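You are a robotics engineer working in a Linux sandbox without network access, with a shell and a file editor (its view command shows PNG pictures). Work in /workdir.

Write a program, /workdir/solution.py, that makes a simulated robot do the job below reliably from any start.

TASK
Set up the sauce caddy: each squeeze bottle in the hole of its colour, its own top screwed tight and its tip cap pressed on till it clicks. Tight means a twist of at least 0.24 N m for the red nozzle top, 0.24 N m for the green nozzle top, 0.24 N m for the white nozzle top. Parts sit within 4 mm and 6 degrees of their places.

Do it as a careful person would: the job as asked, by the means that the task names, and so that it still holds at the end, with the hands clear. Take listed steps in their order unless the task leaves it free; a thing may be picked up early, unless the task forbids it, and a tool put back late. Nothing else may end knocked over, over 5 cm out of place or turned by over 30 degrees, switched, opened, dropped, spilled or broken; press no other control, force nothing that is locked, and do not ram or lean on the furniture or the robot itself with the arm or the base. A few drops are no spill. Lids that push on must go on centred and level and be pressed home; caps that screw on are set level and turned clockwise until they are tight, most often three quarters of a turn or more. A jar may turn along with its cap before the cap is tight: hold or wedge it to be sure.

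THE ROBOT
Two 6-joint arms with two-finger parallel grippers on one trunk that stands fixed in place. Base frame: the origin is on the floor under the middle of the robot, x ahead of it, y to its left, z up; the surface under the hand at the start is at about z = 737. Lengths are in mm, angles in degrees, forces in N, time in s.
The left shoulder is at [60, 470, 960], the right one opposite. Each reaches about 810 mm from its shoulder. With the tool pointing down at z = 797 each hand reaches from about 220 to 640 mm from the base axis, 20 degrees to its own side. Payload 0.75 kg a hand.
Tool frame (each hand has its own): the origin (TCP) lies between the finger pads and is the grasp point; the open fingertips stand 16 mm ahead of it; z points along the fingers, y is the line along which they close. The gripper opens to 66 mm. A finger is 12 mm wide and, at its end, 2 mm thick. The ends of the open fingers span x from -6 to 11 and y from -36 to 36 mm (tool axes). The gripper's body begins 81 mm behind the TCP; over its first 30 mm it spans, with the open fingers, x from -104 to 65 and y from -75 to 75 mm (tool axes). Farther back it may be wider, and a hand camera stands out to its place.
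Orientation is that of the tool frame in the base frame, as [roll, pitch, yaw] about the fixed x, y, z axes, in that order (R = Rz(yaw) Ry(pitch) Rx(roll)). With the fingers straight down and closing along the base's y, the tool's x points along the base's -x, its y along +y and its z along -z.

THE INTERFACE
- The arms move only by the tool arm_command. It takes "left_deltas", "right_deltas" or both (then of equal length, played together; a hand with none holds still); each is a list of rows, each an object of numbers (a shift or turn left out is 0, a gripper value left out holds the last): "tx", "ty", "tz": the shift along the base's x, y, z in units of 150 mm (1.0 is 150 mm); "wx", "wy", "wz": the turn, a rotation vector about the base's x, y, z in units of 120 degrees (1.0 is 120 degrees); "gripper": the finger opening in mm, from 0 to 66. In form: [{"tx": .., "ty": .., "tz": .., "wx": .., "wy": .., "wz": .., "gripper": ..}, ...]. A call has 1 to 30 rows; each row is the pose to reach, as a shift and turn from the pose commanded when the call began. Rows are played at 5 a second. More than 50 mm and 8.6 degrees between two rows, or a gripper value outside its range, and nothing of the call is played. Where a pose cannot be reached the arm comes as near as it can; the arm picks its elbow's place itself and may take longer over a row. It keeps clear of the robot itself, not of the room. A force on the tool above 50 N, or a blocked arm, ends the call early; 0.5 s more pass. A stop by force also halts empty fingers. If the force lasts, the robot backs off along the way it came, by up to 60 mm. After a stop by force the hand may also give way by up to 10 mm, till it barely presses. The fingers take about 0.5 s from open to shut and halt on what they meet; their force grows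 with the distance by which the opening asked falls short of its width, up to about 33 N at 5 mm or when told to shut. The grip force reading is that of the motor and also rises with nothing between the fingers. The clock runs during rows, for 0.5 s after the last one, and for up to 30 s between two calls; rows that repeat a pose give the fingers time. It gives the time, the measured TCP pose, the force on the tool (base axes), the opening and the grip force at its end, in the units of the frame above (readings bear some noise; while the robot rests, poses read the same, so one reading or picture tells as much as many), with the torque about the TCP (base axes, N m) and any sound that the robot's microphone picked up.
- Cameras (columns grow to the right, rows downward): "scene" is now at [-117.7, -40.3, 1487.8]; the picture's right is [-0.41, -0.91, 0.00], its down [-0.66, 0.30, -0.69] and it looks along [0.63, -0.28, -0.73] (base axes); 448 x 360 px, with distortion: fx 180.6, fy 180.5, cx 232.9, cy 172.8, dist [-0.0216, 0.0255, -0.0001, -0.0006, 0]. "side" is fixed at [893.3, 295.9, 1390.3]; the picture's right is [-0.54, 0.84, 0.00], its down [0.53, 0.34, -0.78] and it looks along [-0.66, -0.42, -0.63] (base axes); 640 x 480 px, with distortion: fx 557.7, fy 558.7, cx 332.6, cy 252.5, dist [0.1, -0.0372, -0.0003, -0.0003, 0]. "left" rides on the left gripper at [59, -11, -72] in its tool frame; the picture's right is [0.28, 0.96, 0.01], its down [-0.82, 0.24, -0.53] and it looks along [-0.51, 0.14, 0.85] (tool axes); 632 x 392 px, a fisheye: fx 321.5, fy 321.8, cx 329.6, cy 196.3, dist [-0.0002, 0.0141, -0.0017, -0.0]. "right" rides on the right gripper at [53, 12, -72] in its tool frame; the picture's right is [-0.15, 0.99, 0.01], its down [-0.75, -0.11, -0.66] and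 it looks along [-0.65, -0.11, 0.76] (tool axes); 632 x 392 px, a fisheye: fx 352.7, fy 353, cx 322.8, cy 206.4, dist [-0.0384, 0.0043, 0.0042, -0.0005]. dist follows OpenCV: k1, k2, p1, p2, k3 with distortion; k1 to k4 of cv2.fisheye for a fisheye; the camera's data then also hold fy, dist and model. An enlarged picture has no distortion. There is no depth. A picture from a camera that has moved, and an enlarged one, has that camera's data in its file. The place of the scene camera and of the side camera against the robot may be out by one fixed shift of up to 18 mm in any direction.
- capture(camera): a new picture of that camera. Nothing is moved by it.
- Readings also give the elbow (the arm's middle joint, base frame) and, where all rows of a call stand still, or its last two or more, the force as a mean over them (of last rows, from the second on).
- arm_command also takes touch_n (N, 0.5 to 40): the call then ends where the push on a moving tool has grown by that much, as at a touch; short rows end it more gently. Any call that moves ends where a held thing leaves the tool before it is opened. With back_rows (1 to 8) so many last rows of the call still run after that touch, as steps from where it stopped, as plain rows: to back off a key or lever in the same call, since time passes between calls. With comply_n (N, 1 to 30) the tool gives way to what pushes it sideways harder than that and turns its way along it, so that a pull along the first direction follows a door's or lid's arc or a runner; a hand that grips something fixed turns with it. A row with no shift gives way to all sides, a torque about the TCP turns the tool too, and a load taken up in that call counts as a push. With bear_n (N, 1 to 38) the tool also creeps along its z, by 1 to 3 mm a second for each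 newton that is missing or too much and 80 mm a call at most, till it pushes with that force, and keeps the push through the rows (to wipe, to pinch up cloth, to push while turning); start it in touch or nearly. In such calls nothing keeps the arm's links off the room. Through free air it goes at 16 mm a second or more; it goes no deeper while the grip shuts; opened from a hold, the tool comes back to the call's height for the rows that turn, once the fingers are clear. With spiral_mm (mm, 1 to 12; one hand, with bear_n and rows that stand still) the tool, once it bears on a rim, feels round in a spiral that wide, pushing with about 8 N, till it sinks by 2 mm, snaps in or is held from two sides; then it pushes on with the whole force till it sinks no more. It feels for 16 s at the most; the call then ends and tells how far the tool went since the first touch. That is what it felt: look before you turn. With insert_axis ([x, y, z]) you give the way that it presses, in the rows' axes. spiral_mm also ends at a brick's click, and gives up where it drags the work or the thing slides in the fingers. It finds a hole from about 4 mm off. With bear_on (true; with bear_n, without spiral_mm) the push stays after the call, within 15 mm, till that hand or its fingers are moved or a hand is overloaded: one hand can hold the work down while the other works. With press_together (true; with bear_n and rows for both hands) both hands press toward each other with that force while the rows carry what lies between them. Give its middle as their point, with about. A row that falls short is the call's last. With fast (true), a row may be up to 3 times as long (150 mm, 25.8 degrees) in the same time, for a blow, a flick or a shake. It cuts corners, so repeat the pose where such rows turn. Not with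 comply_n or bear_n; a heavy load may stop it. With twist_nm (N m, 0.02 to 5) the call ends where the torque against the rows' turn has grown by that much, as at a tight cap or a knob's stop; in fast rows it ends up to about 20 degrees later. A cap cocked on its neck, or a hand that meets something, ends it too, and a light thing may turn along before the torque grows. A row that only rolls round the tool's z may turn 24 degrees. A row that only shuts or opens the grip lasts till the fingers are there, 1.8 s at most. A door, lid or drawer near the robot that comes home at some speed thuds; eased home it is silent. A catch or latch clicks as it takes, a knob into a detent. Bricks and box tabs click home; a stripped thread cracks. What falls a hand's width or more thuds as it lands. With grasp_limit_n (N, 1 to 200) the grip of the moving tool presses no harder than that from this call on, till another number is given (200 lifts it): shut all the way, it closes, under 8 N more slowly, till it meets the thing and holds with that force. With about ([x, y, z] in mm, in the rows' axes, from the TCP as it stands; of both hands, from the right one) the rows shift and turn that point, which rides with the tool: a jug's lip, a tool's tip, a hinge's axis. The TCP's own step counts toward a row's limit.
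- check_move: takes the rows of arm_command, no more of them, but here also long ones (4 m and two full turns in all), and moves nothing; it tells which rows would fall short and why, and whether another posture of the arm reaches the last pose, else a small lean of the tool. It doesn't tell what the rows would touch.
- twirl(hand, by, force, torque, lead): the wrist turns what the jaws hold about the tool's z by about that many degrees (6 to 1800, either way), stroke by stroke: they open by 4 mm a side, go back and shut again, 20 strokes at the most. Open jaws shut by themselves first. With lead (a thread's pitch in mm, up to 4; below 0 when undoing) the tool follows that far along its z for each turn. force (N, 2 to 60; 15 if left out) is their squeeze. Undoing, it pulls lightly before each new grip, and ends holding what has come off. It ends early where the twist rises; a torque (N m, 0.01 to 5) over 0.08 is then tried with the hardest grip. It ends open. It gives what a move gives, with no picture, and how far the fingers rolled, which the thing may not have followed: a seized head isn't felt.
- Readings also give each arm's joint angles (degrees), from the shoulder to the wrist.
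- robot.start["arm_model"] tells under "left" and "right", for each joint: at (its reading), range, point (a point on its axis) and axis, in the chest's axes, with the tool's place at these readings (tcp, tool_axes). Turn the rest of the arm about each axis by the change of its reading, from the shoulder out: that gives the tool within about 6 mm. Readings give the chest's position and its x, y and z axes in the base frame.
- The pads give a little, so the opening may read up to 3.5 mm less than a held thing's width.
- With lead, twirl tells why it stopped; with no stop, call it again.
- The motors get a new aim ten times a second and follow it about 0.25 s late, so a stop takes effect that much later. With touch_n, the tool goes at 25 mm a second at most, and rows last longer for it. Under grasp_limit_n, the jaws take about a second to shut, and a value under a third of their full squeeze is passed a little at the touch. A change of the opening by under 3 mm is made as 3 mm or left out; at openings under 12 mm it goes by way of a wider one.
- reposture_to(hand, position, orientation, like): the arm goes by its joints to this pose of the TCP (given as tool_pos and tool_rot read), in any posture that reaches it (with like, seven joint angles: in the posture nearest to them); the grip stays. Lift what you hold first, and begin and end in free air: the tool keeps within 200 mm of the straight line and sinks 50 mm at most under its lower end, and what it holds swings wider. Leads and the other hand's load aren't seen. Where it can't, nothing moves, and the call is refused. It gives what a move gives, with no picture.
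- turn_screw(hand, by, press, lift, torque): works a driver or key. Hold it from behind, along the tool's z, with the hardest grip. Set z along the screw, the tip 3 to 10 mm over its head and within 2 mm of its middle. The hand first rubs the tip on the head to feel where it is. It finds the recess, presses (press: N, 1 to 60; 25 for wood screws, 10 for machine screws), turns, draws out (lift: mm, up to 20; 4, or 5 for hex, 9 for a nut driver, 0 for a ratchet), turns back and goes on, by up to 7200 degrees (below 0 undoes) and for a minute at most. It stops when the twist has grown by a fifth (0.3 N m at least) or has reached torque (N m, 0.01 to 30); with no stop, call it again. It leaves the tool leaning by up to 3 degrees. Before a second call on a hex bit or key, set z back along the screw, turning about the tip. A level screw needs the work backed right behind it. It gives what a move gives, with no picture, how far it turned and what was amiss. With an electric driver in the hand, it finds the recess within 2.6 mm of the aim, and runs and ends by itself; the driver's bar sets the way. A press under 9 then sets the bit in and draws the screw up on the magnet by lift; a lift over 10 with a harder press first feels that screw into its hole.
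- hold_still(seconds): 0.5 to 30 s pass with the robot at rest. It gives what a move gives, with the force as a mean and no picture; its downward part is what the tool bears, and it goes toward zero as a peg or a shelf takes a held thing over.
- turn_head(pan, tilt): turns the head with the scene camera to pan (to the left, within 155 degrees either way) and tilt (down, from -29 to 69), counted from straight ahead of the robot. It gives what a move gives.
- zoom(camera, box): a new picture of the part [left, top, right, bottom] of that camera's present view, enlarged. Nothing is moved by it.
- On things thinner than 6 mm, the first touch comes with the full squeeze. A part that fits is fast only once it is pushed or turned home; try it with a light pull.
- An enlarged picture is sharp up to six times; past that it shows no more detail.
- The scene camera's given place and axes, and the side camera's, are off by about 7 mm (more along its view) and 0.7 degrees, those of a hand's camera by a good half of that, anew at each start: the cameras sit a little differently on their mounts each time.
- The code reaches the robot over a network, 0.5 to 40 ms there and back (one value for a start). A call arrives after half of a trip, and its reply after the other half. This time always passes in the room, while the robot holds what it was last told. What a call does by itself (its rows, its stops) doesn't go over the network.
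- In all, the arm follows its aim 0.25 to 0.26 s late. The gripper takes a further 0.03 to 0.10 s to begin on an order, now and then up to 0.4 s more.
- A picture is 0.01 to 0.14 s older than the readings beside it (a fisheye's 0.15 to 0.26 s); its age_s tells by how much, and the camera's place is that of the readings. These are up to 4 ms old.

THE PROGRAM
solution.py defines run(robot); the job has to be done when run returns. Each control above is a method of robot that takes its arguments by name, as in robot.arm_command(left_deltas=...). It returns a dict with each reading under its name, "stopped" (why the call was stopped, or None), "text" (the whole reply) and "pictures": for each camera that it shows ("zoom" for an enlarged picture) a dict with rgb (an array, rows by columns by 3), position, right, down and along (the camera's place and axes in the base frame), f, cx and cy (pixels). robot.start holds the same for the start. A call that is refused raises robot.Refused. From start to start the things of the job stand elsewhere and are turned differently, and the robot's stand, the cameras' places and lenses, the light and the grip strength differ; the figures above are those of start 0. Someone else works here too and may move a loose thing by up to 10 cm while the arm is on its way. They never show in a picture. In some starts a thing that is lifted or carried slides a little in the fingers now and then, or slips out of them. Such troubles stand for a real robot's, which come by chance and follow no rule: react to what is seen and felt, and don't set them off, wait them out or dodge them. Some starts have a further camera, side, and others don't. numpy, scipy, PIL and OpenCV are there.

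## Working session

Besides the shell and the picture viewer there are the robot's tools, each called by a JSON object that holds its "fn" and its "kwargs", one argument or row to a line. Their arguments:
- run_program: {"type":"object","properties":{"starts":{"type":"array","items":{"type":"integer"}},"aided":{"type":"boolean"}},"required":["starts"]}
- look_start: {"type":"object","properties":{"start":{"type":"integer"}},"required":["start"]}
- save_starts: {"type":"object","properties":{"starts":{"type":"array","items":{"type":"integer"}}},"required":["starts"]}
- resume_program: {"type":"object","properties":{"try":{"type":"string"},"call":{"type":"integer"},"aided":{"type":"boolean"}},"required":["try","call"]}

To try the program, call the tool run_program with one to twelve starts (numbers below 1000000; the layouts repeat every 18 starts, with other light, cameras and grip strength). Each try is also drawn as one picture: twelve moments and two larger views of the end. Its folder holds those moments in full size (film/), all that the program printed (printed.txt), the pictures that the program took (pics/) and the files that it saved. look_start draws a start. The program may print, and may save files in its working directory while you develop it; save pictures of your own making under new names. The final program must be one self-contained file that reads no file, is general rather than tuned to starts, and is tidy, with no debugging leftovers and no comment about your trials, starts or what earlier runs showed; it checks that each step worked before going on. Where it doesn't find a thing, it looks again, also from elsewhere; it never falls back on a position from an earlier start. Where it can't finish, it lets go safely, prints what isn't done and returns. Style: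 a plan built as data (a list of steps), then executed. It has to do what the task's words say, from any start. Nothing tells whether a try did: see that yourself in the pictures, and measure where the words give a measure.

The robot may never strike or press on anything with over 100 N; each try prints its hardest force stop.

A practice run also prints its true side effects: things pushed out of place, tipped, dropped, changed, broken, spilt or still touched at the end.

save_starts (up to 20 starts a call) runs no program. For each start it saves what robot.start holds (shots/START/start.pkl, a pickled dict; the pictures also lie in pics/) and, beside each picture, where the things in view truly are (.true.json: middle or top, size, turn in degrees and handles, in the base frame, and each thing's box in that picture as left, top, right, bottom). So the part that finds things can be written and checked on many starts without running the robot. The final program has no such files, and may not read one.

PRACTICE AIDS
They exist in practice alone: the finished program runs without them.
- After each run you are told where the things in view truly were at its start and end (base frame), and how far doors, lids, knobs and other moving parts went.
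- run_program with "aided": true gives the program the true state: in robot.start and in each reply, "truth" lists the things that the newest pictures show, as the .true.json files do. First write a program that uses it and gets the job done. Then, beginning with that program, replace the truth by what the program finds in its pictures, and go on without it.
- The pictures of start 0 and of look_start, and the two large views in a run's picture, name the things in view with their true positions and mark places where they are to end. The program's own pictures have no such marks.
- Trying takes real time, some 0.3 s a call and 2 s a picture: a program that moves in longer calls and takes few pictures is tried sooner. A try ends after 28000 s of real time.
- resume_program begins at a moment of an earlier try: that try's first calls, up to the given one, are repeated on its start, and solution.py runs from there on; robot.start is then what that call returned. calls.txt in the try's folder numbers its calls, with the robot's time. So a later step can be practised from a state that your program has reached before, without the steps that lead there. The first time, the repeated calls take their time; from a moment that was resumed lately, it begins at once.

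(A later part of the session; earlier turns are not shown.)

```bash
cd /workdir; cat dev/src/10_geom.py dev/src/20_shapes.py
```

```text
import math
from collections import namedtuple
from itertools import permutations, product

import cv2
import numpy as np


# ---------------------------------------------------------------- geometry (mm, degrees)

X, Y, Z = np.eye(3)


def norm(v):
    return float(np.linalg.norm(v))


def unit(v):
    v = np.asarray(v, float)
    return v / (np.linalg.norm(v, axis=-1, keepdims=True) + 1e-12)


def wrap(angle):
    return (angle + 180.0) % 360.0 - 180.0


def heading(v):
    return math.degrees(math.atan2(v[1], v[0]))


def angle(a, b):
    return math.degrees(math.acos(np.clip(unit(a) @ unit(b), -1, 1)))


def turn(vector):
    """Rotation matrix of a rotation vector."""
    return cv2.Rodrigues(np.radians(np.asarray(vector, float)))[0]


def turn_vector(R):
    skew = np.array([R[2, 1] - R[1, 2], R[0, 2] - R[2, 0], R[1, 0] - R[0, 1]]) / 2
    return unit(skew) * math.degrees(math.atan2(norm(skew), (np.trace(R) - 1) / 2))


def swing(a, b):
    """The least rotation that takes direction a to direction b."""
    return turn(unit(np.cross(a, b) + 1e-9 * np.cross(a, [1, 2, 3])) * angle(a, b))


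def axis_turn(first, second, deg):
    """Rotation matrices, one or many, that turn one axis toward another."""
    c, s = np.cos(np.radians(deg)), np.sin(np.radians(deg))
    R = np.zeros(np.shape(deg) + (3, 3)) + np.eye(3)
    R[..., first, first], R[..., first, second], R[..., second, first], R[..., second, second] = c, -s, s, c
    return R


def ry(deg):
    return axis_turn(2, 0, deg)


def rz(deg):
    return axis_turn(0, 1, deg)


class Pose:
    """A place p and axes R; `a @ b` chains poses and `a(points)` maps points."""

    def __init__(self, p=(0, 0, 0), R=np.eye(3)):
        self.p, self.R = np.array(p, float), np.array(R, float)

    def __matmul__(self, other):
        return Pose(self(other.p), self.R @ other.R)

    def __call__(self, points):
        return np.asarray(points, float) @ self.R.T + self.p

    def __add__(self, shift):
        return Pose(self.p + shift, self.R)

    @property
    def inv(self):
        return Pose(-self.p @ self.R, self.R.T)

    @property
    def axis(self):
        return self.R[:, 2]

    def turned(self, R, about):
        return Pose(about + R @ (self.p - about), R @ self.R)

    def nudged(self, step):
        return Pose(self.p + step[:3], turn(step[3:]) @ self.R)

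    def gap(self, other):
        """Shift and rotation vector that lead to the other pose."""
        return np.r_[other.p - self.p, turn_vector(other.R @ self.R.T)]


def from_angles(roll, pitch, yaw):
    return rz(yaw) @ ry(pitch) @ axis_turn(1, 2, roll)


def to_angles(R):
    return [heading([R[2, 2], R[2, 1]]), math.degrees(math.asin(np.clip(-R[2, 0], -1, 1))), heading(R[:, 0])]


def pointing(azimuth, tilt, roll=0.0):
    """Tool axes with the fingers `tilt` off straight down toward `azimuth`, rolled about themselves."""
    return rz(azimuth) @ ry(180 - tilt) @ rz(roll)


# ---------------------------------------------------------------- shapes of the parts

Contour = namedtuple("Contour", "points tangents inward")


class Lathe:
    """A turned part: its profile as (radius, height, samples on the side above) and its sharp rings."""

    def __init__(self, profile, rings, cylinders):
        self.solids = [((-r, -r, low), (r, r, high), True) for r, low, high in cylinders]
        self.r, self.h, counts = np.array(profile, float).T
        heights = [h for _, low, high in cylinders for h in np.linspace(low, high - 0.1, 2 + int((high - low) / 30))]
        self.hull = np.array([rz(phi) @ [np.interp(h, self.h, self.r), 0, h] for h in heights for phi in range(0, 360, 36)])
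        self.radius, self.height = self.r.max(), self.h.max()
        self.middle = np.array([0, 0, self.height / 2])
        self.size = math.hypot(2 * self.radius, self.height)
        self.reach = self.size / 2 + 1
        self.rings = np.vstack([np.c_[np.full((n, 2), (r, h)), (np.arange(n) + 0.5) * 2 * np.pi / n]
                                for r, h, n in rings])
        sides = []
        for i, n in enumerate(counts[:-1].astype(int)):
            dr, dh = self.r[i + 1] - self.r[i], self.h[i + 1] - self.h[i]
            sides += [(self.r[i] + t * dr, self.h[i] + t * dh, dr / dh, side)
                      for t in (np.arange(n) + 0.5) / max(n, 1) for side in (1, -1)]
        self.sides = np.array(sides)

    def contour(self, pose, eye):
        """The outline and the sharp rings as far as they can be seen from `eye`."""
        local = pose.inv(eye)
        facing = Pose(pose.p, pose.R @ rz(heading(local)))
        r, h, slope, side = self.sides.T
        cosine = (r + slope * (local[2] - h)) / (math.hypot(*local[:2]) + 1e-6)
        phi = np.r_[self.rings[:, 2], side * np.arccos(np.clip(cosine, -1, 1))]
        r, h, n = np.r_[self.rings[:, 0], r], np.r_[self.rings[:, 1], h], len(self.rings)
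        c, s = np.cos(phi), np.sin(phi)
        points = facing(np.c_[r * c, r * s, h])
        tangents = np.r_[np.c_[-s, c, 0 * c][:n], unit(np.c_[slope * c[n:], slope * s[n:], np.ones(len(slope))])]
        inward = np.c_[-c, -s, 0.1 * np.sign(self.height / 2 - h)]
        seen = np.r_[np.ones(n, bool), np.abs(cosine) < 1] & ~self.hides(pose, eye, points, self.size)
        return Contour(points[seen], (tangents @ facing.R.T)[seen], (inward @ facing.R.T)[seen])

    def hides(self, pose, eye, points, within=None, margin=-0.12):
        """Which points lie behind this part."""
        points, eye = pose.inv(points), pose.inv(eye)
        way = unit(eye - points)
        if within:
            steps = np.linspace(0.08, 1, 24)[None] ** 2 * within
        else:
            steps = ((self.middle - points) * way).sum(1)[:, None] + np.linspace(-0.5, 0.5, 32) * self.size
        at = points[:, None] + way[:, None] * steps[..., None]
        wall = np.interp(at[..., 2], self.h, self.r + margin, left=0, right=0)
        return ((np.hypot(at[..., 0], at[..., 1]) < wall) & (steps > 0)).any(1)


class Caddy:
    """The caddy: x runs along its holes, z = 0 is its underside."""
    PLATE, FLOOR, HOLE_RADIUS = 51.0, 6.0, 28.05
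    HOLES = np.array([[x, 10.0, 0] for x in (-82, 0, 82)]) + [0, 0, PLATE]
    LABELS = HOLES + [0, -46.8, 0.7]
    BOXES = [((-140, -52, 0), (-131, 52, 66)), ((131, -52, 0), (140, 52, 66)), ((-131, -52, 44), (131, 52, PLATE))]
    solids = [((-140, -52, 0), (140, 52, PLATE)), ((-168, -52, 0), (-130, 52, 67)), ((130, -52, 0), (168, 52, 67))]
    hull = np.array(list(product((-140, 140), (-52, 52), (PLATE,))))
    middle, size, reach = np.array([0, 0, PLATE]), 200.0, 160.0

    def __init__(self):
        phi = np.linspace(0, 2 * np.pi, 36, endpoint=False)
        ring = np.c_[np.cos(phi), np.sin(phi), 0 * phi]
        lines = [((-125, y, self.PLATE), (125, y, self.PLATE)) for y in (-52, 52)]
        lines += [((x, -48, 65.6), (x, 48, 65.6)) for x in (-139.5, 139.5)]
        for label, side in product(self.LABELS, (1, -1)):
            lines += [(label + [-29, 11.5 * side, 0], label + [29, 11.5 * side, 0]),
                      (label + [32 * side, -8, 0], label + [32 * side, 8, 0])]
        parts = [(hole + self.HOLE_RADIUS * ring, np.cross(Z, ring)) for hole in self.HOLES]
        for a, b in lines:
            points = np.linspace(a, b, int(norm(np.subtract(b, a)) / 7) + 2)
            parts.append((points, np.tile(unit(np.subtract(b, a)), (len(points), 1))))
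        self.points, self.tangents = (np.vstack(column) for column in zip(*parts))

    def contour(self, pose, eye):
        points, tangents = pose(self.points), self.tangents @ pose.R.T
        seen = ~self.hides(pose, eye, points)
        return Contour(points[seen], tangents[seen], np.cross(pose.axis, tangents[seen]))

    def hides(self, pose, eye, points, margin=0.0):
        points = pose.inv(points)
        way = unit(pose.inv(eye) - points) + 1e-9
        hidden = np.zeros(len(points), bool)
        for low, high in self.BOXES:
            a, b = (np.subtract(low, margin - 0.7) - points) / way, (np.add(high, margin - 0.7) - points) / way
            hidden |= np.maximum(np.minimum(a, b).max(1), 0) < np.maximum(a, b).min(1)
        return hidden


class Fingers:
    """The edges of both fingers that their own camera sees against the background."""
    EDGES = [((8.5, -0.07, 15.3), (-1.3, -0.12, 15.3), 6, (0, 1, -1)),
             ((-1.3, -0.12, 15.3), (-19.35, 4.94, -35), 20, (1, 1, 0)),
             ((8.5, 2.04, 15.3), (14.03, 14.08, -12), 16, (-1, -1, 0))]
    SECTIONS = np.array([(-62, -28, 24, 6, 32), (-35, -20, 21, 4, 26), (-12, -12, 15, 2, 15), (16, -2, 9, -0.3, 2.4)])
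    CORNERS = np.array([[(x, y, z) for x in (x0, x1) for y in (y0, y1)] for z, x0, x1, y0, y1 in SECTIONS])
    middle, size, reach = np.zeros(3), 50.0, 95.0

    def __init__(self, opening):
        parts, self.opening = [], opening
        for (a, b, n, inward), side in product(self.EDGES, ([1, 1, 1], [1, -1, 1])):
            a, b = (a + Y * opening / 2) * side, (b + Y * opening / 2) * side
            parts.append((np.linspace(a, b, n + 2)[1:-1], [unit(b - a)] * n, [np.multiply(inward, side)] * n))
        self.points, self.tangents, self.inward = (np.vstack(column) for column in zip(*parts))

    def contour(self, pose, eye):
        return Contour(pose(self.points), self.tangents @ pose.R.T, self.inward @ pose.R.T)

    def hides(self, pose, eye, points, margin=0.0):
        points = pose.inv(points)
        way = unit(pose.inv(eye) - points)
        steps = ((-20 * Z - points) * way).sum(1)[:, None] + np.linspace(-70, 70, 90)
        x, y, z = (points[:, None] + way[:, None] * steps[..., None]).T
        x0, x1, y0, y1 = (np.interp(z, self.SECTIONS[:, 0], column) for column in self.SECTIONS.T[1:])
        y = np.abs(y) - self.opening / 2
        return ((np.max([x0 - x, x - x1, y0 - y, y - y1, z - 16, -62 - z], 0) < margin) & (steps.T > 0)).any(0)


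BOTTLE = Lathe([(27, 0, 30), (27, 106.5, 5), (19, 116, 7), (19, 132, 0)],
               [(27, 0, 40), (27, 106.5, 24), (19, 116, 30), (19, 132, 60), (17.7, 132.01, 30)],
               [(27, 0, 112), (19, 112, 132)])
TOP = Lathe([(23, 0, 7), (23, 15, 0), (22.6, 15.6, 0), (10.8, 15.61, 12), (5.8, 35.6, 0), (3.45, 35.61, 7),
             (3.45, 45.8, 0), (2.6, 47, 0)],
            [(23, 0, 40), (22.6, 15.6, 80), (10.8, 15.61, 36), (5.8, 35.6, 20), (3.45, 45.8, 14)],
            [(23, 0, 15.6), (9, 15.6, 47)])
CAP = Lathe([(7, 0, 14), (7, 12.8, 3), (6.7, 15.3, 3), (5.6, 17.3, 0), (0, 17.31, 0)],
            [(7, 0, 40), (3.7, -0.01, 16), (7, 12.8, 10), (5.6, 17.3, 36)], [(7, 0, 17.3)])
CADDY = Caddy()
```

```bash
cd /workdir; cat dev/src/30_view.py dev/src/35_find.py
```

```text
# ---------------------------------------------------------------- pictures and the fitting of shapes to them

Fit = namedtuple("Fit", "pose score info count")


def soft(x):
    return 0.5 + 0.5 * np.tanh(x)


class View:
    """One picture with its lens and the pose of its camera."""

    def __init__(self, picture, pose=None, arm=None):
        self.picture, self.rgb, self.arm = picture, picture["rgb"], arm
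        self.pose = pose or self.stated_pose(picture)
        self.focal = np.array([picture["f"], picture.get("fy", picture["f"])])
        self.centre = np.array([picture["cx"], picture["cy"]])
        self.dist, self.fisheye = picture.get("dist"), picture.get("model") == "fisheye"
        self.size = np.array(self.rgb.shape[1::-1])
        self.cache = {}

    @staticmethod
    def stated_pose(picture):
        u, _, v = np.linalg.svd(np.array([picture["right"], picture["down"], picture["along"]], float).T)
        return Pose(picture["position"], u @ v)

    @classmethod
    def stitched(cls, tiles, focal=900.0):
        """One picture from enlarged parts of one view."""
        low = np.min([-tile.centre / tile.focal for tile in tiles], 0) * focal
        size = tuple((np.max([(tile.size - tile.centre) / tile.focal for tile in tiles], 0) * focal - low).astype(int))
        total, weights = 0, 1e-6
        for tile in tiles:
            warp = np.c_[np.diag(focal / tile.focal), -low - tile.centre * focal / tile.focal]
            weight = cv2.warpAffine(np.outer(*map(np.hanning, tile.size[::-1])) ** 2 + 1e-4, warp, size)[..., None]
            total = total + weight * cv2.warpAffine(tile.rgb, warp, size, flags=cv2.INTER_CUBIC, borderMode=cv2.BORDER_REPLICATE)
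            weights = weights + weight
        return cls(dict(rgb=(total / weights).astype(np.uint8), f=focal, cx=-low[0], cy=-low[1]), tiles[0].pose)

    def part(self, point, radius):
        """The piece of the picture round a point, or None if the point is out of view."""
        at, half = self.project(point), radius * self.scale(point) + 8
        if self.shows(at):
            (x0, y0), (x1, y1) = np.maximum(at - half, 0).astype(int), (at + half).astype(int)
            part = View(dict(self.picture, rgb=self.rgb[y0:y1, x0:x1], cx=self.centre[0] - x0, cy=self.centre[1] - y0),
                        self.pose, self.arm)
            part.cache = {key: image[y0:y1, x0:x1] for key, image in self.cache.items() if isinstance(key, str)}
            return part

    @property
    def eye(self):
        return self.pose.p

    def stretch(self, square):
        if self.dist is None:
            return 1.0
        return np.polyval(np.r_[1, self.dist[:4 if self.fisheye else 2]][::-1], np.minimum(square, 4))

    def project(self, points):
        q = (np.asarray(points, float) - self.eye) @ self.pose.R
        if self.fisheye:
            across = np.hypot(q[..., :1], q[..., 1:2]) + 1e-9
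            flat = q[..., :2] * np.arctan2(across, q[..., 2:]) / across
        else:
            flat = q[..., :2] / np.maximum(q[..., 2:], 1.0)
        return self.centre + self.focal * flat * self.stretch((flat * flat).sum(-1, keepdims=True))

    def ray(self, pixels):
        flat = (np.asarray(pixels, float) - self.centre) / self.focal
        seen = off = np.linalg.norm(flat, axis=-1, keepdims=True) + 1e-9
        for _ in range(6):
            off = seen / self.stretch(off * off)
        off = off if self.fisheye else np.arctan(off)
        return np.concatenate([flat / seen * np.sin(off), np.cos(off)], -1) @ self.pose.R.T

    def on_plane(self, pixels, height):
        ray = self.ray(pixels)
        return self.eye + ray * (height - self.eye[2]) / np.minimum(ray[..., 2:], -1e-3)

    def scale(self, point):
        """Pixels to the millimetre at a point."""
        return norm(self.project(point + np.eye(3)) - self.project(point)) / math.sqrt(2)

    def shows(self, pixels, border=3):
        return ((pixels >= border) & (pixels < self.size - border)).all(-1)

    def tones(self, blur):
        """Brightness and stressed colour, in which edges are sought."""
        if blur not in self.cache:
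            light = cv2.GaussianBlur((self.rgb.astype(np.float32) / 128) ** 1.6, (0, 0), blur)
            mean = light.mean(2, keepdims=True)
            self.cache[blur] = np.dstack([mean + 0.06, 1.6 * (light - mean)])
        return self.cache[blur]

    def colour(self, name):
        """How far each pixel has the named colour, from 0 to 1."""
        if name not in self.cache:
            r, g, b = np.log(cv2.GaussianBlur(self.rgb.astype(np.float32), (0, 0), 1.0) + 6).transpose(2, 0, 1)
            self.cache[name] = {
                "red": lambda: soft((r - g - 0.35 - 0.45 * np.clip(g - b, 0, 1)) / 0.12),
                "green": lambda: soft((g - r - 0.22) / 0.1) * soft((g - b - 0.12) / 0.08),
                "white": lambda: soft((0.45 - (r + g) / 2 + b) / 0.12) * soft((0.33 - abs(r - g)) / 0.08)
                * soft((g - 3.9) / 0.3),
                "dark": lambda: soft((4.3 - np.maximum(r, g)) / 0.3),
                None: lambda: np.ones_like(r)}[name]()
        return self.cache[name]

    def outline(self, points):
        """A mask of the picture's part that some points span."""
        pixels = np.clip(self.project(points), -4000, 4000).round().astype(np.int32)
        return cv2.fillConvexPoly(np.zeros(self.rgb.shape[:2], np.uint8), cv2.convexHull(pixels), 1) > 0

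    def sample(self, image, points):
        at = self.project(points).astype(np.float32)
        return cv2.remap(image, at[..., 0], at[..., 1], cv2.INTER_LINEAR)

    def edge_maps(self, shrink, colour):
        """For 16 directions of the normal: how clear an edge with the colour on its inner side is."""
        if (shrink, colour) not in self.cache:
            size = tuple(self.size // shrink)
            small = [cv2.resize(image[:size[1] * shrink, :size[0] * shrink], size, interpolation=cv2.INTER_AREA)
                     for image in (self.tones(max(0.8, 0.5 * shrink)), self.colour(colour))]
            gx, gy = (cv2.Sobel(small[0], cv2.CV_32F, *order) / small[0][..., :1] / 12 for order in ((1, 0), (0, 1)))
            xx, xy, yy = (gx * gx).sum(2), (gx * gy).sum(2), (gy * gy).sum(2)
            maps = []
            for phi in np.arange(16) * np.pi / 8:
                c, s = math.cos(phi), math.sin(phi)
                along = np.sqrt(np.maximum(c * c * xx + 2 * c * s * xy + s * s * yy, 0) + 1e-12)
                clear = along / (along + 0.035) * (along * along / (xx + yy + 1e-9)) ** 2
                inner = cv2.warpAffine(small[1], np.float32([[1, 0, -1.5 * c], [0, 1, -1.5 * s]]), size)
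                maps.append((clear * (0.5 + 0.5 * inner)).astype(np.float32))
            self.cache[shrink, colour] = np.array(maps)
        return self.cache[shrink, colour]

    def trace(self, contour, covers=()):
        """The contour's uncovered points with their pixels and inward normals."""
        points, tangents, inward = contour
        free = np.ones(len(points), bool)
        for shape, pose in covers if len(points) else ():
            way, to = unit(points - self.eye), pose(shape.middle) - self.eye
            if np.linalg.norm(np.cross(way, to), axis=1).min() < shape.reach:
                free &= ~shape.hides(pose, self.eye, points, margin=0.8)
        points, tangents, inward = points[free], tangents[free], inward[free]
        pixels = self.project(points)
        normals = unit(self.project(points + 0.2 * tangents) - pixels)[:, ::-1] * [1, -1]
        flip = ((self.project(points + inward) - pixels) * normals).sum(1) < 0
        return points, pixels, np.where(flip[:, None], -normals, normals)

    def nearest_edges(self, pixels, normals, reach, blur, colour):
        """For each pixel, how far along its normal the likeliest edge lies, and how clear that is."""
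        steps = np.arange(-reach - 2, reach + 3, dtype=float)
        line = pixels[:, None] + steps[:, None] * normals[:, None]

        def sample(image, shift):
            at = (line + shift[:, None]).astype(np.float32)
            return cv2.remap(image, at[..., 0], at[..., 1], cv2.INTER_LINEAR, borderMode=cv2.BORDER_REPLICATE)

        tones = sum(sample(self.tones(blur), k * blur * normals[:, ::-1] * [1, -1]) for k in (-2, 0, 2))
        slope = np.linalg.norm(tones[:, 2:] - tones[:, :-2], axis=2) * blur
        inner = sample(self.colour(colour), (1.5 + blur) * normals)[:, 2:-2]
        left, mid, right = slope[:, :-2], slope[:, 1:-1], slope[:, 2:]
        clear = ((mid >= left) & (mid > right)) * mid / (mid + 0.09 * tones[:, 2:-2, 0])
        best = np.arange(len(pixels)), (clear * (1 + inner) * np.exp(-1.5 * (steps[2:-2] / reach) ** 2)).argmax(1)
        bend = np.minimum(left[best] - 2 * mid[best] + right[best], -1e-9)
        return steps[2:-2][best[1]] + np.clip(0.5 * (left[best] - right[best]) / bend, -0.5, 0.5), clear[best]


def match(view, shape, colour, guesses, spread, covers=(), keep=3):
    """Slides each guessed pose's contour over the picture; gives the best (score, pose) and the step in pixels."""
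    scale = view.scale(guesses[0](shape.middle))
    shrink = int(np.clip(round(scale * min(shape.size, 120) / 70), 1, 8))
    reach = int(min(spread * scale / shrink, 150)) + 2
    pad = 2 * reach
    maps = np.pad(view.edge_maps(shrink, colour), ((0, 0), (pad, pad), (pad, pad)), constant_values=0.15)
    rows, cols = np.mgrid[-reach:reach + 1, -reach:reach + 1]
    near = (1 - 0.15 * (rows ** 2 + cols ** 2) / reach ** 2).astype(np.float32)
    found = []
    for pose in guesses:
        _, pixels, normals = view.trace(shape.contour(pose, view.eye), covers)
        corner = np.round((pixels + 0.5) / shrink - 0.5).astype(int) + pad - reach
        inside = ((corner >= 0) & (corner + pad < maps.shape[:0:-1])).all(1)
        bins = np.round(np.arctan2(normals[:, 1], normals[:, 0]) * 8 / np.pi).astype(int) % 16
        total = np.full(near.shape, 0.15 * (~inside).sum(), np.float32)
        for k, (col, row) in zip(bins[inside], corner[inside]):
            total += maps[k, row:row + pad + 1, col:col + pad + 1]
        total *= near / max(len(pixels), 20)
        middle = pose(shape.middle)
        for _ in range(2):
            row, col = np.unravel_index(total.argmax(), total.shape)
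            ray = view.ray(view.project(middle) + shrink * np.array([col - reach, row - reach]))
            found.append((total[row, col], pose + (view.eye + ray * norm(middle - view.eye) - middle)))
            total[max(row - 3, 0):row + 4, max(col - 3, 0):col + 4] = 0
    return sorted(found, key=lambda item: -item[0])[:keep], shrink


def refine(view, shape, colour, pose, prior, firmness, coarse=2, covers=()):
    """Pulls a shape's contour onto the picture's edges; `firmness` (6 x 6) ties it to the `prior` pose."""
    stages = [(2 * coarse + 3, max(1.0, 0.6 * coarse))] * 2 + [(coarse + 3, max(1.0, 0.4 * coarse))] * 2
    for reach, blur in stages + [(3, 1.0)] * 3:
        points, pixels, normals = view.trace(shape.contour(pose, view.eye), covers)
        shown = view.shows(pixels)
        if shown.sum() < 15:
            return Fit(pose, 0.0, np.zeros((6, 6)), 0)
        points, pixels, normals = points[shown], pixels[shown], normals[shown]
        miss, clear = view.nearest_edges(pixels, normals, reach, blur, colour)
        middle = pose(shape.middle)
        pull = np.stack([((view.project(points + 0.1 * e) - pixels) * normals).sum(1) for e in np.eye(3)], 1) / 0.1
        slope = np.c_[pull, np.cross(points - middle, pull) * math.pi / 180]
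        back = Pose(middle, pose.R).gap(Pose(prior(shape.middle), prior.R))
        step, noise = np.zeros(6), max(0.7, reach / 4)
        for _ in range(5):
            weight = clear / (1 + ((miss - slope @ step) / noise) ** 2) / noise ** 2 * min(1, 25 / len(miss))
            info = slope.T @ (slope * weight[:, None])
            step = np.linalg.solve(info + firmness, slope.T @ (weight * miss) + firmness @ back)
        pose = pose.turned(turn(step[3:]), middle) + step[:3]
    score = float(np.mean(clear * np.exp(-0.5 * ((miss - slope @ step) / max(0.9, 0.35 * coarse)) ** 2)))
    return Fit(pose, score, info, len(miss))


def locate(view, shape, colour, guess, doubt, covers=(), turns=None):
    """The best fit of a shape near a guess whose middle and turn have the covariance `doubt`."""
    middle = guess(shape.middle)
    sight, distance = unit(middle - view.eye), norm(middle - view.eye)
    flat = np.eye(3) - np.outer(sight, sight)
    spread = 3 * math.sqrt(np.linalg.eigvalsh(flat @ doubt[:3, :3] @ flat)[-1]) + 1.5
    depth = 2.5 * math.sqrt(sight @ doubt[:3, :3] @ sight)
    layers = int(min(depth / (0.045 * distance) + 0.5, 4))
    if turns is None:
        rolls = int(min(0.6 * math.sqrt(sight @ doubt[3:, 3:] @ sight), 4))
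        turns = [turn(4 * k * sight) for k in sorted(range(-rolls, rolls + 1), key=abs)]
    guesses = [guess.turned(R, middle) + sight * depth * k / max(layers, 1)
               for k in sorted(range(-layers, layers + 1), key=abs) for R in turns]
    starts, shrink = match(view, shape, colour, guesses, spread, covers, keep=3 if len(guesses) < 8 else 5)
    firmness = np.linalg.inv(4 * doubt + 0.25 * np.eye(6))
    fits = [refine(view, shape, colour, start, Pose(middle - start.R @ shape.middle, start.R), firmness, shrink, covers)
            for _, start in starts]
    return max(fits, key=lambda fit: fit.score * min(1, fit.count / 40))


# ---------------------------------------------------------------- finding things that may lie anywhere

COLOURS = "red", "green", "white"
BOARD = np.array([420.0, 150.0, 10.0])  # half its length, half its width, its thickness
RESTS = {BOTTLE: ([0], [90]), TOP: ([0], [123]), CAP: ([90], [0, 180])}  # usual and rare leans of the axis


def underside(shape, pose):
    """The height of the lowest point of a turned part."""
    return float((pose.p[2] + shape.h * pose.axis[2] - shape.r * norm(pose.axis[:2])).min())


def resting(shape, R, point):
    """The pose of a part that lies with given axes on a point."""
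    pose = Pose(point - R @ shape.middle, R)
    return pose + (point[2] - underside(shape, pose)) * Z


def level_grid(frame, half_x, half_y, step):
    xs, ys = (np.arange(-(half // step), half // step + 1) * step for half in (half_x, half_y))
    return frame(np.dstack([*np.meshgrid(xs, ys), np.zeros((len(ys), len(xs)))]))


def support(board, point):
    """The point below on the board, or beside it on the table."""
    local = board.inv(point)
    return board([local[0], local[1], 0 if (np.abs(local[:2]) < BOARD[:2]).all() else -BOARD[2]])


def find_board(view, height):
    """The middle of the board's face, with y toward the far side, or None."""
    found, step = [], 4
    light = np.log(cv2.blur(view.rgb.astype(np.float32), (3, 3)) + 20)
    yellow = np.clip(light[..., 1] - light[..., 2], 0, 0.4)
    length, width = (2 * BOARD[:2] / step).astype(int)
    for yaw in range(-130, -49):
        grid = level_grid(Pose([440, 0, height], rz(yaw)), 720, 400, step)
        flat = view.sample(yellow, grid)
        inner, outer = (cv2.boxFilter(flat, -1, (length + rim, width + rim), normalize=False) for rim in (0, 10))
        core = cv2.boxFilter(flat, -1, (length - 10, width - 10), normalize=False)
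        total = ((inner - core) - (outer - inner)) / (10 * (length + width))
        found.append((total.max(), Pose(grid.reshape(-1, 3)[total.argmax()], rz(yaw))))
    contrast, board = max(found, key=lambda item: item[0])
    return board if contrast > 0.05 else None


def label_colours(view, pose):
    """The colours of the caddy's labels, in the order of its holes."""
    shares = [{colour: view.sample(view.colour(colour), level_grid(pose @ Pose(label), 28, 9, 3)).mean()
               for colour in COLOURS} for label in CADDY.LABELS]
    return max(permutations(COLOURS), key=lambda order: sum(share[colour] for share, colour in zip(shares, order)))


def find_caddy(view, board):
    """Looks for a row of three labels and fits the caddy there."""
    found, pitch = [], 14
    step = norm(CADDY.HOLES[1] - CADDY.HOLES[0]) / pitch
    for yaw in range(0, 180, 4):
        grid = level_grid(Pose(board([0, 0, CADDY.PLATE]), rz(yaw)), 450, 450, step)
        maps = [view.sample(view.colour(colour), grid) for colour in COLOURS]
        maps = [np.clip(cv2.blur(m, (9, 3)) - cv2.blur(m, (11, 9)), 0, 0.35) for m in maps]
        total = np.max([np.roll(a, pitch, 1) + b + np.roll(c, -pitch, 1) for a, b, c in permutations(maps)], 0)
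        total *= (np.abs(board.inv(grid)[..., :2]) < BOARD[:2] + 30).all(-1)
        found.append((total.max(), yaw, grid.reshape(-1, 3)[total.argmax()]))
    fits = []
    for (_, yaw, label), flip in product(sorted(found, key=lambda item: -item[0])[:4], (0, 180)):
        guess = Pose(label - rz(yaw + flip) @ CADDY.LABELS[1], rz(yaw + flip))
        part = view.part(guess(CADDY.middle), 200)
        if part:
            fits.append(locate(part, CADDY, None, guess, np.diag([25, 25, 100, 0.3, 0.3, 9]),
                               turns=[rz(a) for a in (0, -2, 2, -4, 4)]))
    return max(fits, key=lambda fit: fit.score, default=None)


def find_part(view, shape, colour, leans, board, others):
    """Tries a part all over the board and round it; gives the best (merit, fit)."""
    step, found, results = 56, [], []
    turns = [rz(yaw) @ ry(lean) for lean in leans for yaw in range(0, 360, 20 if lean % 180 else 360)]
    tint = view.colour(colour).copy()
    if colour == "white":  # a white bottle takes on the colour of the board below it
        tint = 1 - view.colour("red") - view.colour("green") if shape is BOTTLE else tint * view.rgb.min(2) / 200
    for other, pose in others:
        tint[view.outline(pose(other.hull))] = 0
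    view.cache["tint"] = tint

    def likeliness(part, pose):
        inside = part.outline(pose(shape.hull))
        size = 2 * int(0.6 * shape.radius * part.scale(pose.p)) + 3
        outside = (cv2.dilate(np.uint8(inside), np.ones((size, size))) > 0) & ~inside
        if not inside.any() or not outside.any():
            return 0.0
        own = part.cache["tint"][inside].mean() + 1e-3
        contrast = 1 if shape is BOTTLE else max(0, 1 - part.cache["tint"][outside].mean() / own)
        beyond = max(0, board.inv(pose(shape.middle))[1] - BOARD[1] - 20)
        return min(1, 1.5 * own) * contrast / (1 + (beyond / 30) ** 2)

    for cell in level_grid(board, BOARD[0] + 90, BOARD[1] + 75, step).reshape(-1, 3):
        guesses = [resting(shape, R, support(board, cell)) for R in turns]
        part = view.part(guesses[0](shape.middle), shape.size / 2 + 0.7 * step)
        if part and part.cache["tint"].max() > 0.3:
            found += [(score * likeliness(part, pose), pose)
                      for score, pose in match(part, shape, colour, guesses, 0.6 * step, others, keep=6)[0]]
    for _, pose in sorted(found, key=lambda item: -item[0]):
        middle, rise = view.project(pose(shape.middle)), pose(shape.middle)[2] - underside(shape, pose)
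        foot = support(board, view.on_plane(middle, board.p[2] + rise))
        pose = resting(shape, pose.R, support(board, view.on_plane(middle, foot[2] + rise)))
        part = view.part(pose(shape.middle), shape.size / 2 + 20)
        if len(results) < 6 and part and all(norm(pose.p - fit.pose.p) > 8 for _, fit in results):
            fit = locate(part, shape, colour, pose, np.diag([9, 9, 9, 16, 16, 36]), others)
            results.append((fit.score * min(1, fit.count / 40) * likeliness(part, fit.pose), fit))
    return max(results, key=lambda item: item[0], default=(0, None))
```

```bash
cd /workdir; cat dev/src/40_arm.py dev/src/50_belief.py dev/src/60_rig.py
```

```text
# ---------------------------------------------------------------- the arms

class Arm:
    """Kinematics and readings of one arm. A posture is six joint angles."""
    LOW, HIGH = np.array([-175, -104, 2, -175, -105, -175.0]), np.array([175, 70, 178, 175, 126, 175.0])
    SCATTER = np.array([0.05, 0.15, 0.14, 0.11, 0.13, 0.1])  # of where a joint stops
    STIFFNESS = np.array([43, 265, 227, 10, 37, 10.4])  # N m a radian
    UPPER, FORE, HAND = np.array([60, 0, 300.0]), 300.0, 199.7

    def __init__(self, side, start):
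        self.side, self.sign = side, 1 if side == "left" else -1
        self.shoulder = np.array([60.0, 470.0 * self.sign, 960.0])
        self.signs = np.array([-self.sign, 1, 1, -self.sign, 1, -self.sign])
        self.lead = np.zeros(6)  # how far each motor's aim is ahead of its joint
        self.read(start)
        self.lens = View(start["pictures"][side])
        self.mount = self.reading.inv @ self.lens.pose

    def read(self, reply):
        s = self.side
        self.reading = Pose(reply[s + "_tool_pos"], from_angles(*reply[s + "_tool_rot"]))
        self.opening = reply[s + "_grip_width"]
        self.q = np.delete(reply[s + "_joint angles"], 2) * self.signs
        slope, miss = self.slope(self.q), self.tool(self.q).gap(self.reading)
        self.q = self.q + np.linalg.solve(slope.T @ slope + np.eye(6), slope.T @ miss)

    def links(self, q):
        """Places and axes of the upper arm, the forearm and the tool, for one or many postures."""
        q = np.asarray(q, float).T
        upper = rz(q[0]) @ ry(q[1])
        fore = upper @ ry(q[2])
        tool = fore @ rz(q[3]) @ ry(q[4]) @ rz(q[5])
        elbow = self.shoulder + upper @ self.UPPER
        tcp = elbow + self.FORE * fore[..., 2] + self.HAND * tool[..., 2]
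        return (self.shoulder + 0 * elbow, upper), (elbow, fore), (tcp, tool)

    def tool(self, q):
        return Pose(*self.links(q)[2])

    def slope(self, q, point=(0, 0, 0)):
        """How a point of the tool shifts and turns with each joint."""
        here = self.tool(q) @ Pose(point)
        return np.array([here.gap(self.tool(q + 0.01 * e) @ Pose(point)) for e in np.eye(6)]).T / 0.01

    def postures(self, pose, margin=2.0):
        """The postures with the elbow up that bring the tool to a pose."""
        wrist = pose.p - self.HAND * pose.axis - self.shoulder
        far, upper, kink = norm(wrist), norm(self.UPPER), angle(self.UPPER, Z)
        if not 120 < far < upper + self.FORE - 1.5 * margin:
            return []
        bend = math.degrees(math.acos((far ** 2 - upper ** 2 - self.FORE ** 2) / (2 * upper * self.FORE)))
        rise = math.degrees(math.acos((far ** 2 + upper ** 2 - self.FORE ** 2) / (2 * upper * far)))
        arm = [heading(wrist), angle(wrist, Z) - rise - kink, bend + kink]
        M = (rz(arm[0]) @ ry(arm[1] + arm[2])).T @ pose.R
        roll, pitch, spin = heading(M[:, 2]), angle(M[:, 2], Z), heading([-M[2, 0], M[2, 1]])
        both = np.r_[arm, roll, pitch, spin], np.r_[arm, wrap(roll + 180), -pitch, wrap(spin + 180)]
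        return [q for q in both if (q > self.LOW + margin).all() and (q < self.HIGH - margin).all()]

    def nearest(self, pose, q, margin=0.5):
        return min(self.postures(pose, margin), key=lambda other: np.abs(other - q).sum(), default=None)

    def softness(self, q):
        """How far gravity pulls each joint off its aim, and how far the aim must lead to overcome friction."""
        (_, upper), (elbow, fore), (tcp, tool) = self.links(q)
        near, wrist, hand = (np.array([elbow, elbow + self.FORE * fore[:, 2], tcp - 90 * tool[:, 2]])
                             - self.shoulder) @ rz(q[0])[:, 0]
        lever = np.cross(tool[:, 2], -Z) @ fore
        droop = [0, (1.27 * near + 2.3 * hand) / 1000, 1.33 * (hand - near) / 1000, 0.37 * lever[2],
                 0.12 * lever @ rz(q[3])[:, 1], 0]
        return np.array(droop), np.array([0.13, 0.4 + abs(near + wrist + 0.35 * hand) / 1050, 0.38, 0.1, 0.2, 0.14])

    def strain(self, q, force):
        """How far the aims must lead for the tool to push with a force."""
        return np.degrees(np.degrees(self.slope(q)[:3].T) @ force / 1000 / self.STIFFNESS)

    @property
    def aim(self):
        return self.q + self.lead - self.softness(self.q)[0]

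    def aims(self, path):
        """What to tell the motors so that the joints follow a path in spite of gravity and friction."""
        aims, last, lead = [self.aim], self.q, self.lead
        for q in path:
            droop, band = self.softness(q)
            ahead = np.where(np.abs(q - last) > 0.02, band * np.sign(q - last), lead)
            if len(aims) == 1 and np.abs(ahead - lead).max() > 0.5:
                aims.append(aims[0] + ahead - lead)
            aims.append(q + ahead - droop)
            last, lead = q, ahead
        return aims

    def note_move(self, before, aim):
        """Keeps track of the leads: a joint that went the way it was led is at the edge of its band."""
        droop, band = self.softness(self.q)
        lead = aim + droop - self.q
        self.lead = np.where((self.q - before) * np.sign(lead) > 0.15, band * np.sign(lead), np.clip(lead, -band, band))


# ---------------------------------------------------------------- what is known, and how surely

class Belief:
    """A Kalman filter over named six-number values: poses, and the errors of an arm's joints."""

    def __init__(self):
        self.values, self.slots, self.cov, self.used = {}, {}, np.zeros((0, 0)), set()

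    def __getitem__(self, key):
        self.used.add(key)
        return self.values[key]

    def put(self, key, value, spread):
        """Starts a value afresh."""
        if key not in self.slots:
            self.slots[key] = slice(len(self.cov), len(self.cov) + 6)
            self.cov = np.pad(self.cov, (0, 6))
        self.values[key] = value
        self.cov[self.slots[key]] = self.cov[:, self.slots[key]] = 0
        self.loosen(key, spread)

    def loosen(self, key, spread):
        self.cov[self.slots[key], self.slots[key]] += np.diag(np.square(spread)) if np.ndim(spread) == 1 else spread

    def fade(self, key, kept, spread):
        """Lets a passing error die away while a new one takes its place."""
        self.values[key] = self.values[key] * kept
        self.cov[self.slots[key]] *= kept[:, None]
        self.cov[:, self.slots[key]] *= kept
        self.loosen(key, spread * np.sqrt(1 - kept ** 2))

    def nudge(self, key, step):
        value = self.values[key]
        self.values[key] = value.nudged(step) if isinstance(value, Pose) else value + step

    def slope(self, function):
        """A pose that depends on the values, and how it changes with each of them."""
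        self.used = set()
        pose, slope = function(), np.zeros((6, len(self.cov)))
        for key, i in product(list(self.used), range(6)):
            value = self.values[key]
            self.nudge(key, 0.01 * np.eye(6)[i])
            slope[:, self.slots[key].start + i] = pose.gap(function()) / 0.01
            self.values[key] = value
        return pose, slope

    def doubt(self, function):
        slope = self.slope(function)[1]
        return slope @ self.cov @ slope.T

    def rebase(self, key, function):
        """Replaces a pose by one that follows from the present values."""
        self.values[key], slope = self.slope(function)
        change = np.eye(len(self.cov))
        change[self.slots[key]] = slope
        self.cov = change @ self.cov @ change.T

    def observe(self, function, seen, info, gate):
        """Takes in a measured pose unless it is more of a surprise than `gate`; gives that surprise."""
        weights, axes = np.linalg.eigh((info + info.T) / 2)
        root = (axes * np.sqrt(np.maximum(weights, 0))).T
        before, step = dict(self.values), np.zeros(len(self.cov))
        for _ in range(2):
            pose, slope = self.slope(function)
            slope = root @ slope
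            miss = root @ pose.gap(seen) + slope @ step
            inverse = np.linalg.inv(slope @ self.cov @ slope.T + np.eye(6))
            surprise, gain = math.sqrt(miss @ inverse @ miss), self.cov @ slope.T @ inverse
            self.values, step = dict(before), gain @ miss
            if surprise > gate:
                return surprise
            for key, slot in self.slots.items():
                self.nudge(key, step[slot])
        self.cov -= gain @ slope @ self.cov
        self.cov = (self.cov + self.cov.T) / 2
        return surprise


class Thing:
    """A part of the job. Its pose is kept relative to its parent: an arm, another thing or the room (None)."""

    def __init__(self, name, shape, colour=None):
        self.name, self.shape, self.colour = name, shape, colour
        self.parent = None
        self.known = self.inspected = self.fastened = False


# ---------------------------------------------------------------- moving and looking

TABLE_HEIGHT = 737.0  # roughly; the true height is measured


class Trouble(Exception):
    """A step did not work out."""


def centred(shape, pose):
    return Pose(pose(shape.middle), pose.R)


def stretched(across, along, axis):
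    """Covariance with one spread across an axis and another along it."""
    return across ** 2 * np.eye(3) + (along ** 2 - across ** 2) * np.outer(axis, axis)


def stacked(shift, tilt):
    return np.block([[shift, np.zeros((3, 3))], [np.zeros((3, 3)), tilt]])


class Rig:
    """The robot with its estimate of itself and of the things."""
    JOINT_ERROR, JOINT_PLAY = np.array([1.3, 0.6, 0.6, 3.2, 1.6, 2.6]), np.array([0.04, 0.05, 0.08, 0.15, 0.15, 0.15])

    def __init__(self, robot):
        self.robot, self.belief, self.things = robot, Belief(), []
        self.left, self.right = self.arms = Arm("left", robot.start), Arm("right", robot.start)
        self.head = View(robot.start["pictures"]["scene"])
        self.floor, self.clicks = Thing("face of the board", None), 0
        self.belief.put(self.floor, Pose([440, 0, TABLE_HEIGHT + BOARD[2]]), [0.01, 0.01, 10, 0.4, 0.4, 0.01])
        self.belief.put("scene", Pose(), [9, 9, 12, 0.6, 0.6, 0.6])
        for arm in self.arms:
            self.belief.put((arm, "error"), np.zeros(6), self.JOINT_ERROR)
            self.belief.put((arm, "play"), np.zeros(6), self.JOINT_PLAY)
            self.belief.put((arm, "mount"), Pose(), [2.5, 2.5, 7, 0.25, 0.25, 0.25])

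    def other(self, arm):
        return self.left if arm is self.right else self.right

    # where things truly are

    def error(self, arm):
        return self.belief[arm, "error"] + self.belief[arm, "play"]

    def posture(self, arm):
        return arm.q + self.error(arm)

    def pose(self, item):
        """The estimated true pose of an arm's tool or of a thing."""
        if item is None:
            return Pose()
        if isinstance(item, Arm):
            return item.tool(self.posture(item))
        return self.pose(item.parent) @ self.belief[item]

    def camera(self, arm):
        """The estimated true pose of an arm's camera, or of the scene camera for None."""
        if arm is None:
            return self.head.pose @ self.belief["scene"]
        return self.pose(arm) @ arm.mount @ self.belief[arm, "mount"]

    def place(self, thing, parent, pose, spread):
        """Starts the estimate of a thing afresh, from its pose in the parent's frame."""
        thing.parent, thing.known = parent, True
        self.belief.put(thing, pose, np.full(6, 0.01))
        self.unsettle(thing, spread[:3], spread[3:])

    def hand_over(self, thing, parent, shift=0.5, tilt=1.0):
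        """From now on the thing moves with another parent."""
        self.belief.rebase(thing, lambda: self.pose(parent).inv @ self.pose(thing))
        thing.parent = parent
        self.unsettle(thing, shift, tilt)

    def unsettle(self, thing, shift, tilt):
        """The thing may have shifted and turned about its middle."""
        lever = np.eye(6)
        lever[:3, 3:] = np.cross(self.belief[thing].R @ thing.shape.middle, np.eye(3)).T * math.pi / 180
        self.belief.loosen(thing, lever @ np.diag(np.square(np.r_[np.ones(3) * shift, np.ones(3) * tilt])) @ lever.T)

    # moving

    def call(self, control, **arguments):
        reply = getattr(self.robot, control)(**arguments)
        self.clicks += any(sound in str(reply.get("heard")) for sound in ("snap", "click"))
        for arm in self.arms:
            before = arm.q
            arm.read(reply)
            self.belief.fade((arm, "play"), np.exp(-np.abs(arm.q - before) / 3), self.JOINT_PLAY)
        return reply

    def command(self, arm, steps, opening=None, **options):
        """Plays rows, each a shift and turn from the present aim."""
        rows = [dict(zip(("tx", "ty", "tz", "wx", "wy", "wz"), map(float, step / np.repeat([150, 120], 3))))
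                for step in steps]
        if opening is not None:
            rows[0]["gripper"] = float(opening)
        return self.call("arm_command", **{arm.side + "_deltas": rows}, **options)

    def grip(self, arm, opening, **options):
        return self.command(arm, np.zeros((2, 6)), opening, **options)

    def follow(self, arm, path, **options):
        """Takes the arm through true postures; gives the last reply."""
        aims = arm.aims([q - self.error(arm) for q in path])
        start, poses = arm.tool(aims[0]), []
        for a, b in zip(aims, aims[1:]):
            gap = arm.tool(a).gap(arm.tool(b))
            count = int(max(norm(gap[:3]) / 42, norm(gap[3:]) / 7.5)) + 1
            poses += [arm.tool(q) for q in np.linspace(a, b, count + 1)[1:]]
        poses.append(poses[-1])
        before = arm.q
        for mark in range(0, len(poses), 30):
            reply = self.command(arm, [start.gap(pose) for pose in poses[mark:mark + 30]], **options)
            start = poses[mark:mark + 30][-1]
            if reply["stopped"]:
                arm.lead = arm.softness(arm.q)[0]
                return reply
        arm.note_move(before, aims[-1])
        return reply

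    def line(self, arm, start, pose, step=8.0):
        """Postures along the straight way from a posture to a pose, or None if the arm can't go there."""
        here, path = arm.tool(start), [start]
        gap = here.gap(pose)
        count = int(max(norm(gap[:3]) / step, norm(gap[3:]) * 4 / step)) + 1
        for share in np.arange(1, count + 1) / count:
            q = arm.nearest(here.nudged(share * gap), path[-1])
            if q is None or np.abs(q - path[-1]).max() > 12 + step:
                return None
            path.append(q)
        return path[1:]

    def glide(self, arm, pose, step=8.0, **options):
        path = self.line(arm, self.posture(arm), pose, step)
        if path is None:
            raise Trouble(f"the {arm.side} arm can't reach that far")
        return self.follow(arm, path, **options)

    def settle(self, arm, pose, across, along, tilt, axis=None, point=(0, 0, 0), tries=6):
        """Brings a point of the tool to within some slack of its goal, moving only the joints that help."""
        axis = pose.axis if axis is None else axis
        weigh = stacked(stretched(across ** -0.5, along ** -0.5, axis), stretched(tilt ** -0.5, 0.6, axis))
        while True:
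            q = self.posture(arm)
            miss = weigh @ (arm.tool(q) @ Pose(point)).gap(pose @ Pose(point))
            if norm(miss) < 1 or not tries:
                return norm(miss)
            plans, tries, slope = [], tries - 1, weigh @ arm.slope(q, point)
            for used in list(product((0, 1), repeat=6))[1:]:
                step = np.linalg.solve((slope * used).T @ (slope * used) + 0.02 * np.eye(6), (slope * used).T @ miss)
                step = np.where(np.abs(step) > arm.SCATTER / 2, step, 0)
                plans.append((norm(slope @ step - miss) ** 2 + norm(slope * (step != 0) * arm.SCATTER) ** 2
                              + 99 * (not step.any()), step))
            step = min(plans, key=lambda plan: plan[0])[1]
            run_up = np.sign(step) * np.where(np.abs(step) < 3 * arm.SCATTER, 3 * arm.SCATTER, 0)
            self.follow(arm, [q - run_up] * 2 * bool(run_up.any()) + [q + step] * 2)

    def relax(self, arm, opening=None, **options):
        """Takes the leads off, so that friction holds the joints where they are; may work the fingers too."""
        aim = arm.aim
        arm.lead = np.zeros(6)
        return self.command(arm, [arm.tool(aim).gap(arm.tool(arm.aim))] * 2, opening, **options)

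    def roll(self, arm, degrees, push=0.0, wait=1, **options):
        """Turns the hand about its own axis, pushing down if asked to."""
        start, rows = arm.tool(arm.aim), math.ceil(abs(degrees) / (16 if options else 23))
        extra = arm.strain(arm.q, -push * Z)
        arm.lead = arm.lead + extra
        pushed = arm.tool(arm.aim)
        steps = [start.gap(pushed @ Pose(R=rz(degrees * min(i / rows, 1)))) for i in range(not push, rows + wait + 1)]
        reply = self.command(arm, steps, **options)
        if reply["stopped"]:
            arm.lead = arm.softness(arm.q)[0]
        return reply

    # looking

    def picture(self, arm, point=None, radius=None):
        """A picture from an arm's camera or the scene camera, enlarged about a point if one is given."""
        name, lens = (arm.side, arm.lens) if arm else ("scene", self.head)
        pose = self.camera(arm)
        if point is not None:
            at = lens.pose(pose.inv(point))
            half = np.clip(radius * lens.scale(at), lens.size[0] / 12, None) * np.array([1, 1 if arm else 0.8])
            middle = np.clip(lens.project(at), np.minimum(half, lens.size / 2), np.maximum(lens.size - half, lens.size / 2))
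        if point is None or half[0] > 0.3 * lens.size[0]:
            return View(self.robot.capture(camera=name)["pictures"][name], pose, arm)
        box = [int(round(v)) for v in np.r_[middle - half, middle + half]]
        return View(self.robot.zoom(camera=name, box=box)["pictures"]["zoom"], pose, arm)

    def doubt(self, arm, shape, where):
        """Covariance, in the room's axes, of a shape's middle and turn as a camera will find them."""
        axes = stacked(*[self.camera(arm).R] * 2)
        return axes @ self.belief.doubt(lambda: self.camera(arm).inv @ centred(shape, where())) @ axes.T

    def measure(self, view, shape, colour, where, covers=(), least=0.42, gate=5.0, spread=None):
        """Fits a shape near where it should be and takes the result in; gives the fit, or None."""
        view.pose = self.camera(view.arm)
        doubt = spread ** 2 * np.eye(6) if spread else self.doubt(view.arm, shape, where)
        fit = locate(view, shape, colour, where(), doubt, covers)
        if fit.score < least or fit.count < 30:
            return None
        seen = view.pose.inv @ centred(shape, fit.pose)
        blur = norm(seen.p) / view.focal[0]
        floor = stacked(stretched(0.08 + 0.15 * blur, (0.002 + 0.25 * blur / shape.size) * norm(seen.p), unit(seen.p)),
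                        (0.15 + 15 * blur / shape.size) ** 2 * np.eye(3))
        axes = stacked(*[view.pose.R] * 2)
        info = axes.T @ fit.info @ axes
        surprise = self.belief.observe(lambda: self.camera(view.arm).inv @ centred(shape, where()), seen,
                                       np.linalg.solve(np.eye(6) + info @ floor, info), gate)
        return fit if surprise <= gate else None

    def covers(self, thing):
        """What may hide a part of a thing."""
        return [(other.shape, self.pose(other)) for other in self.things if other.known and other is not thing] \
            + [(Fingers(arm.opening), self.pose(arm)) for arm in self.arms]

    def check(self, view, thing, **options):
        """Measures a thing in a picture that is already taken."""
        return self.measure(view, thing.shape, thing.colour, lambda: self.pose(thing), self.covers(thing), **options)

    def sight(self, arm, thing, **options):
        """Takes an enlarged picture of a thing and measures it there."""
        spread = math.sqrt(np.linalg.eigvalsh(self.doubt(arm, thing.shape, lambda: self.pose(thing))[:3, :3])[-1])
        view = self.picture(arm, self.pose(thing)(thing.shape.middle), 0.55 * thing.shape.size + 2.5 * spread + 3)
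        return self.check(view, thing, **options)

    def sight_fingers(self, arm):
        """Finds how the camera truly sits on its hand."""
        view = self.picture(arm, self.pose(arm)(5 * Z), arm.opening / 2 + 16)
        return self.measure(view, Fingers(arm.opening), "dark", lambda: self.pose(arm), least=0.6)
```

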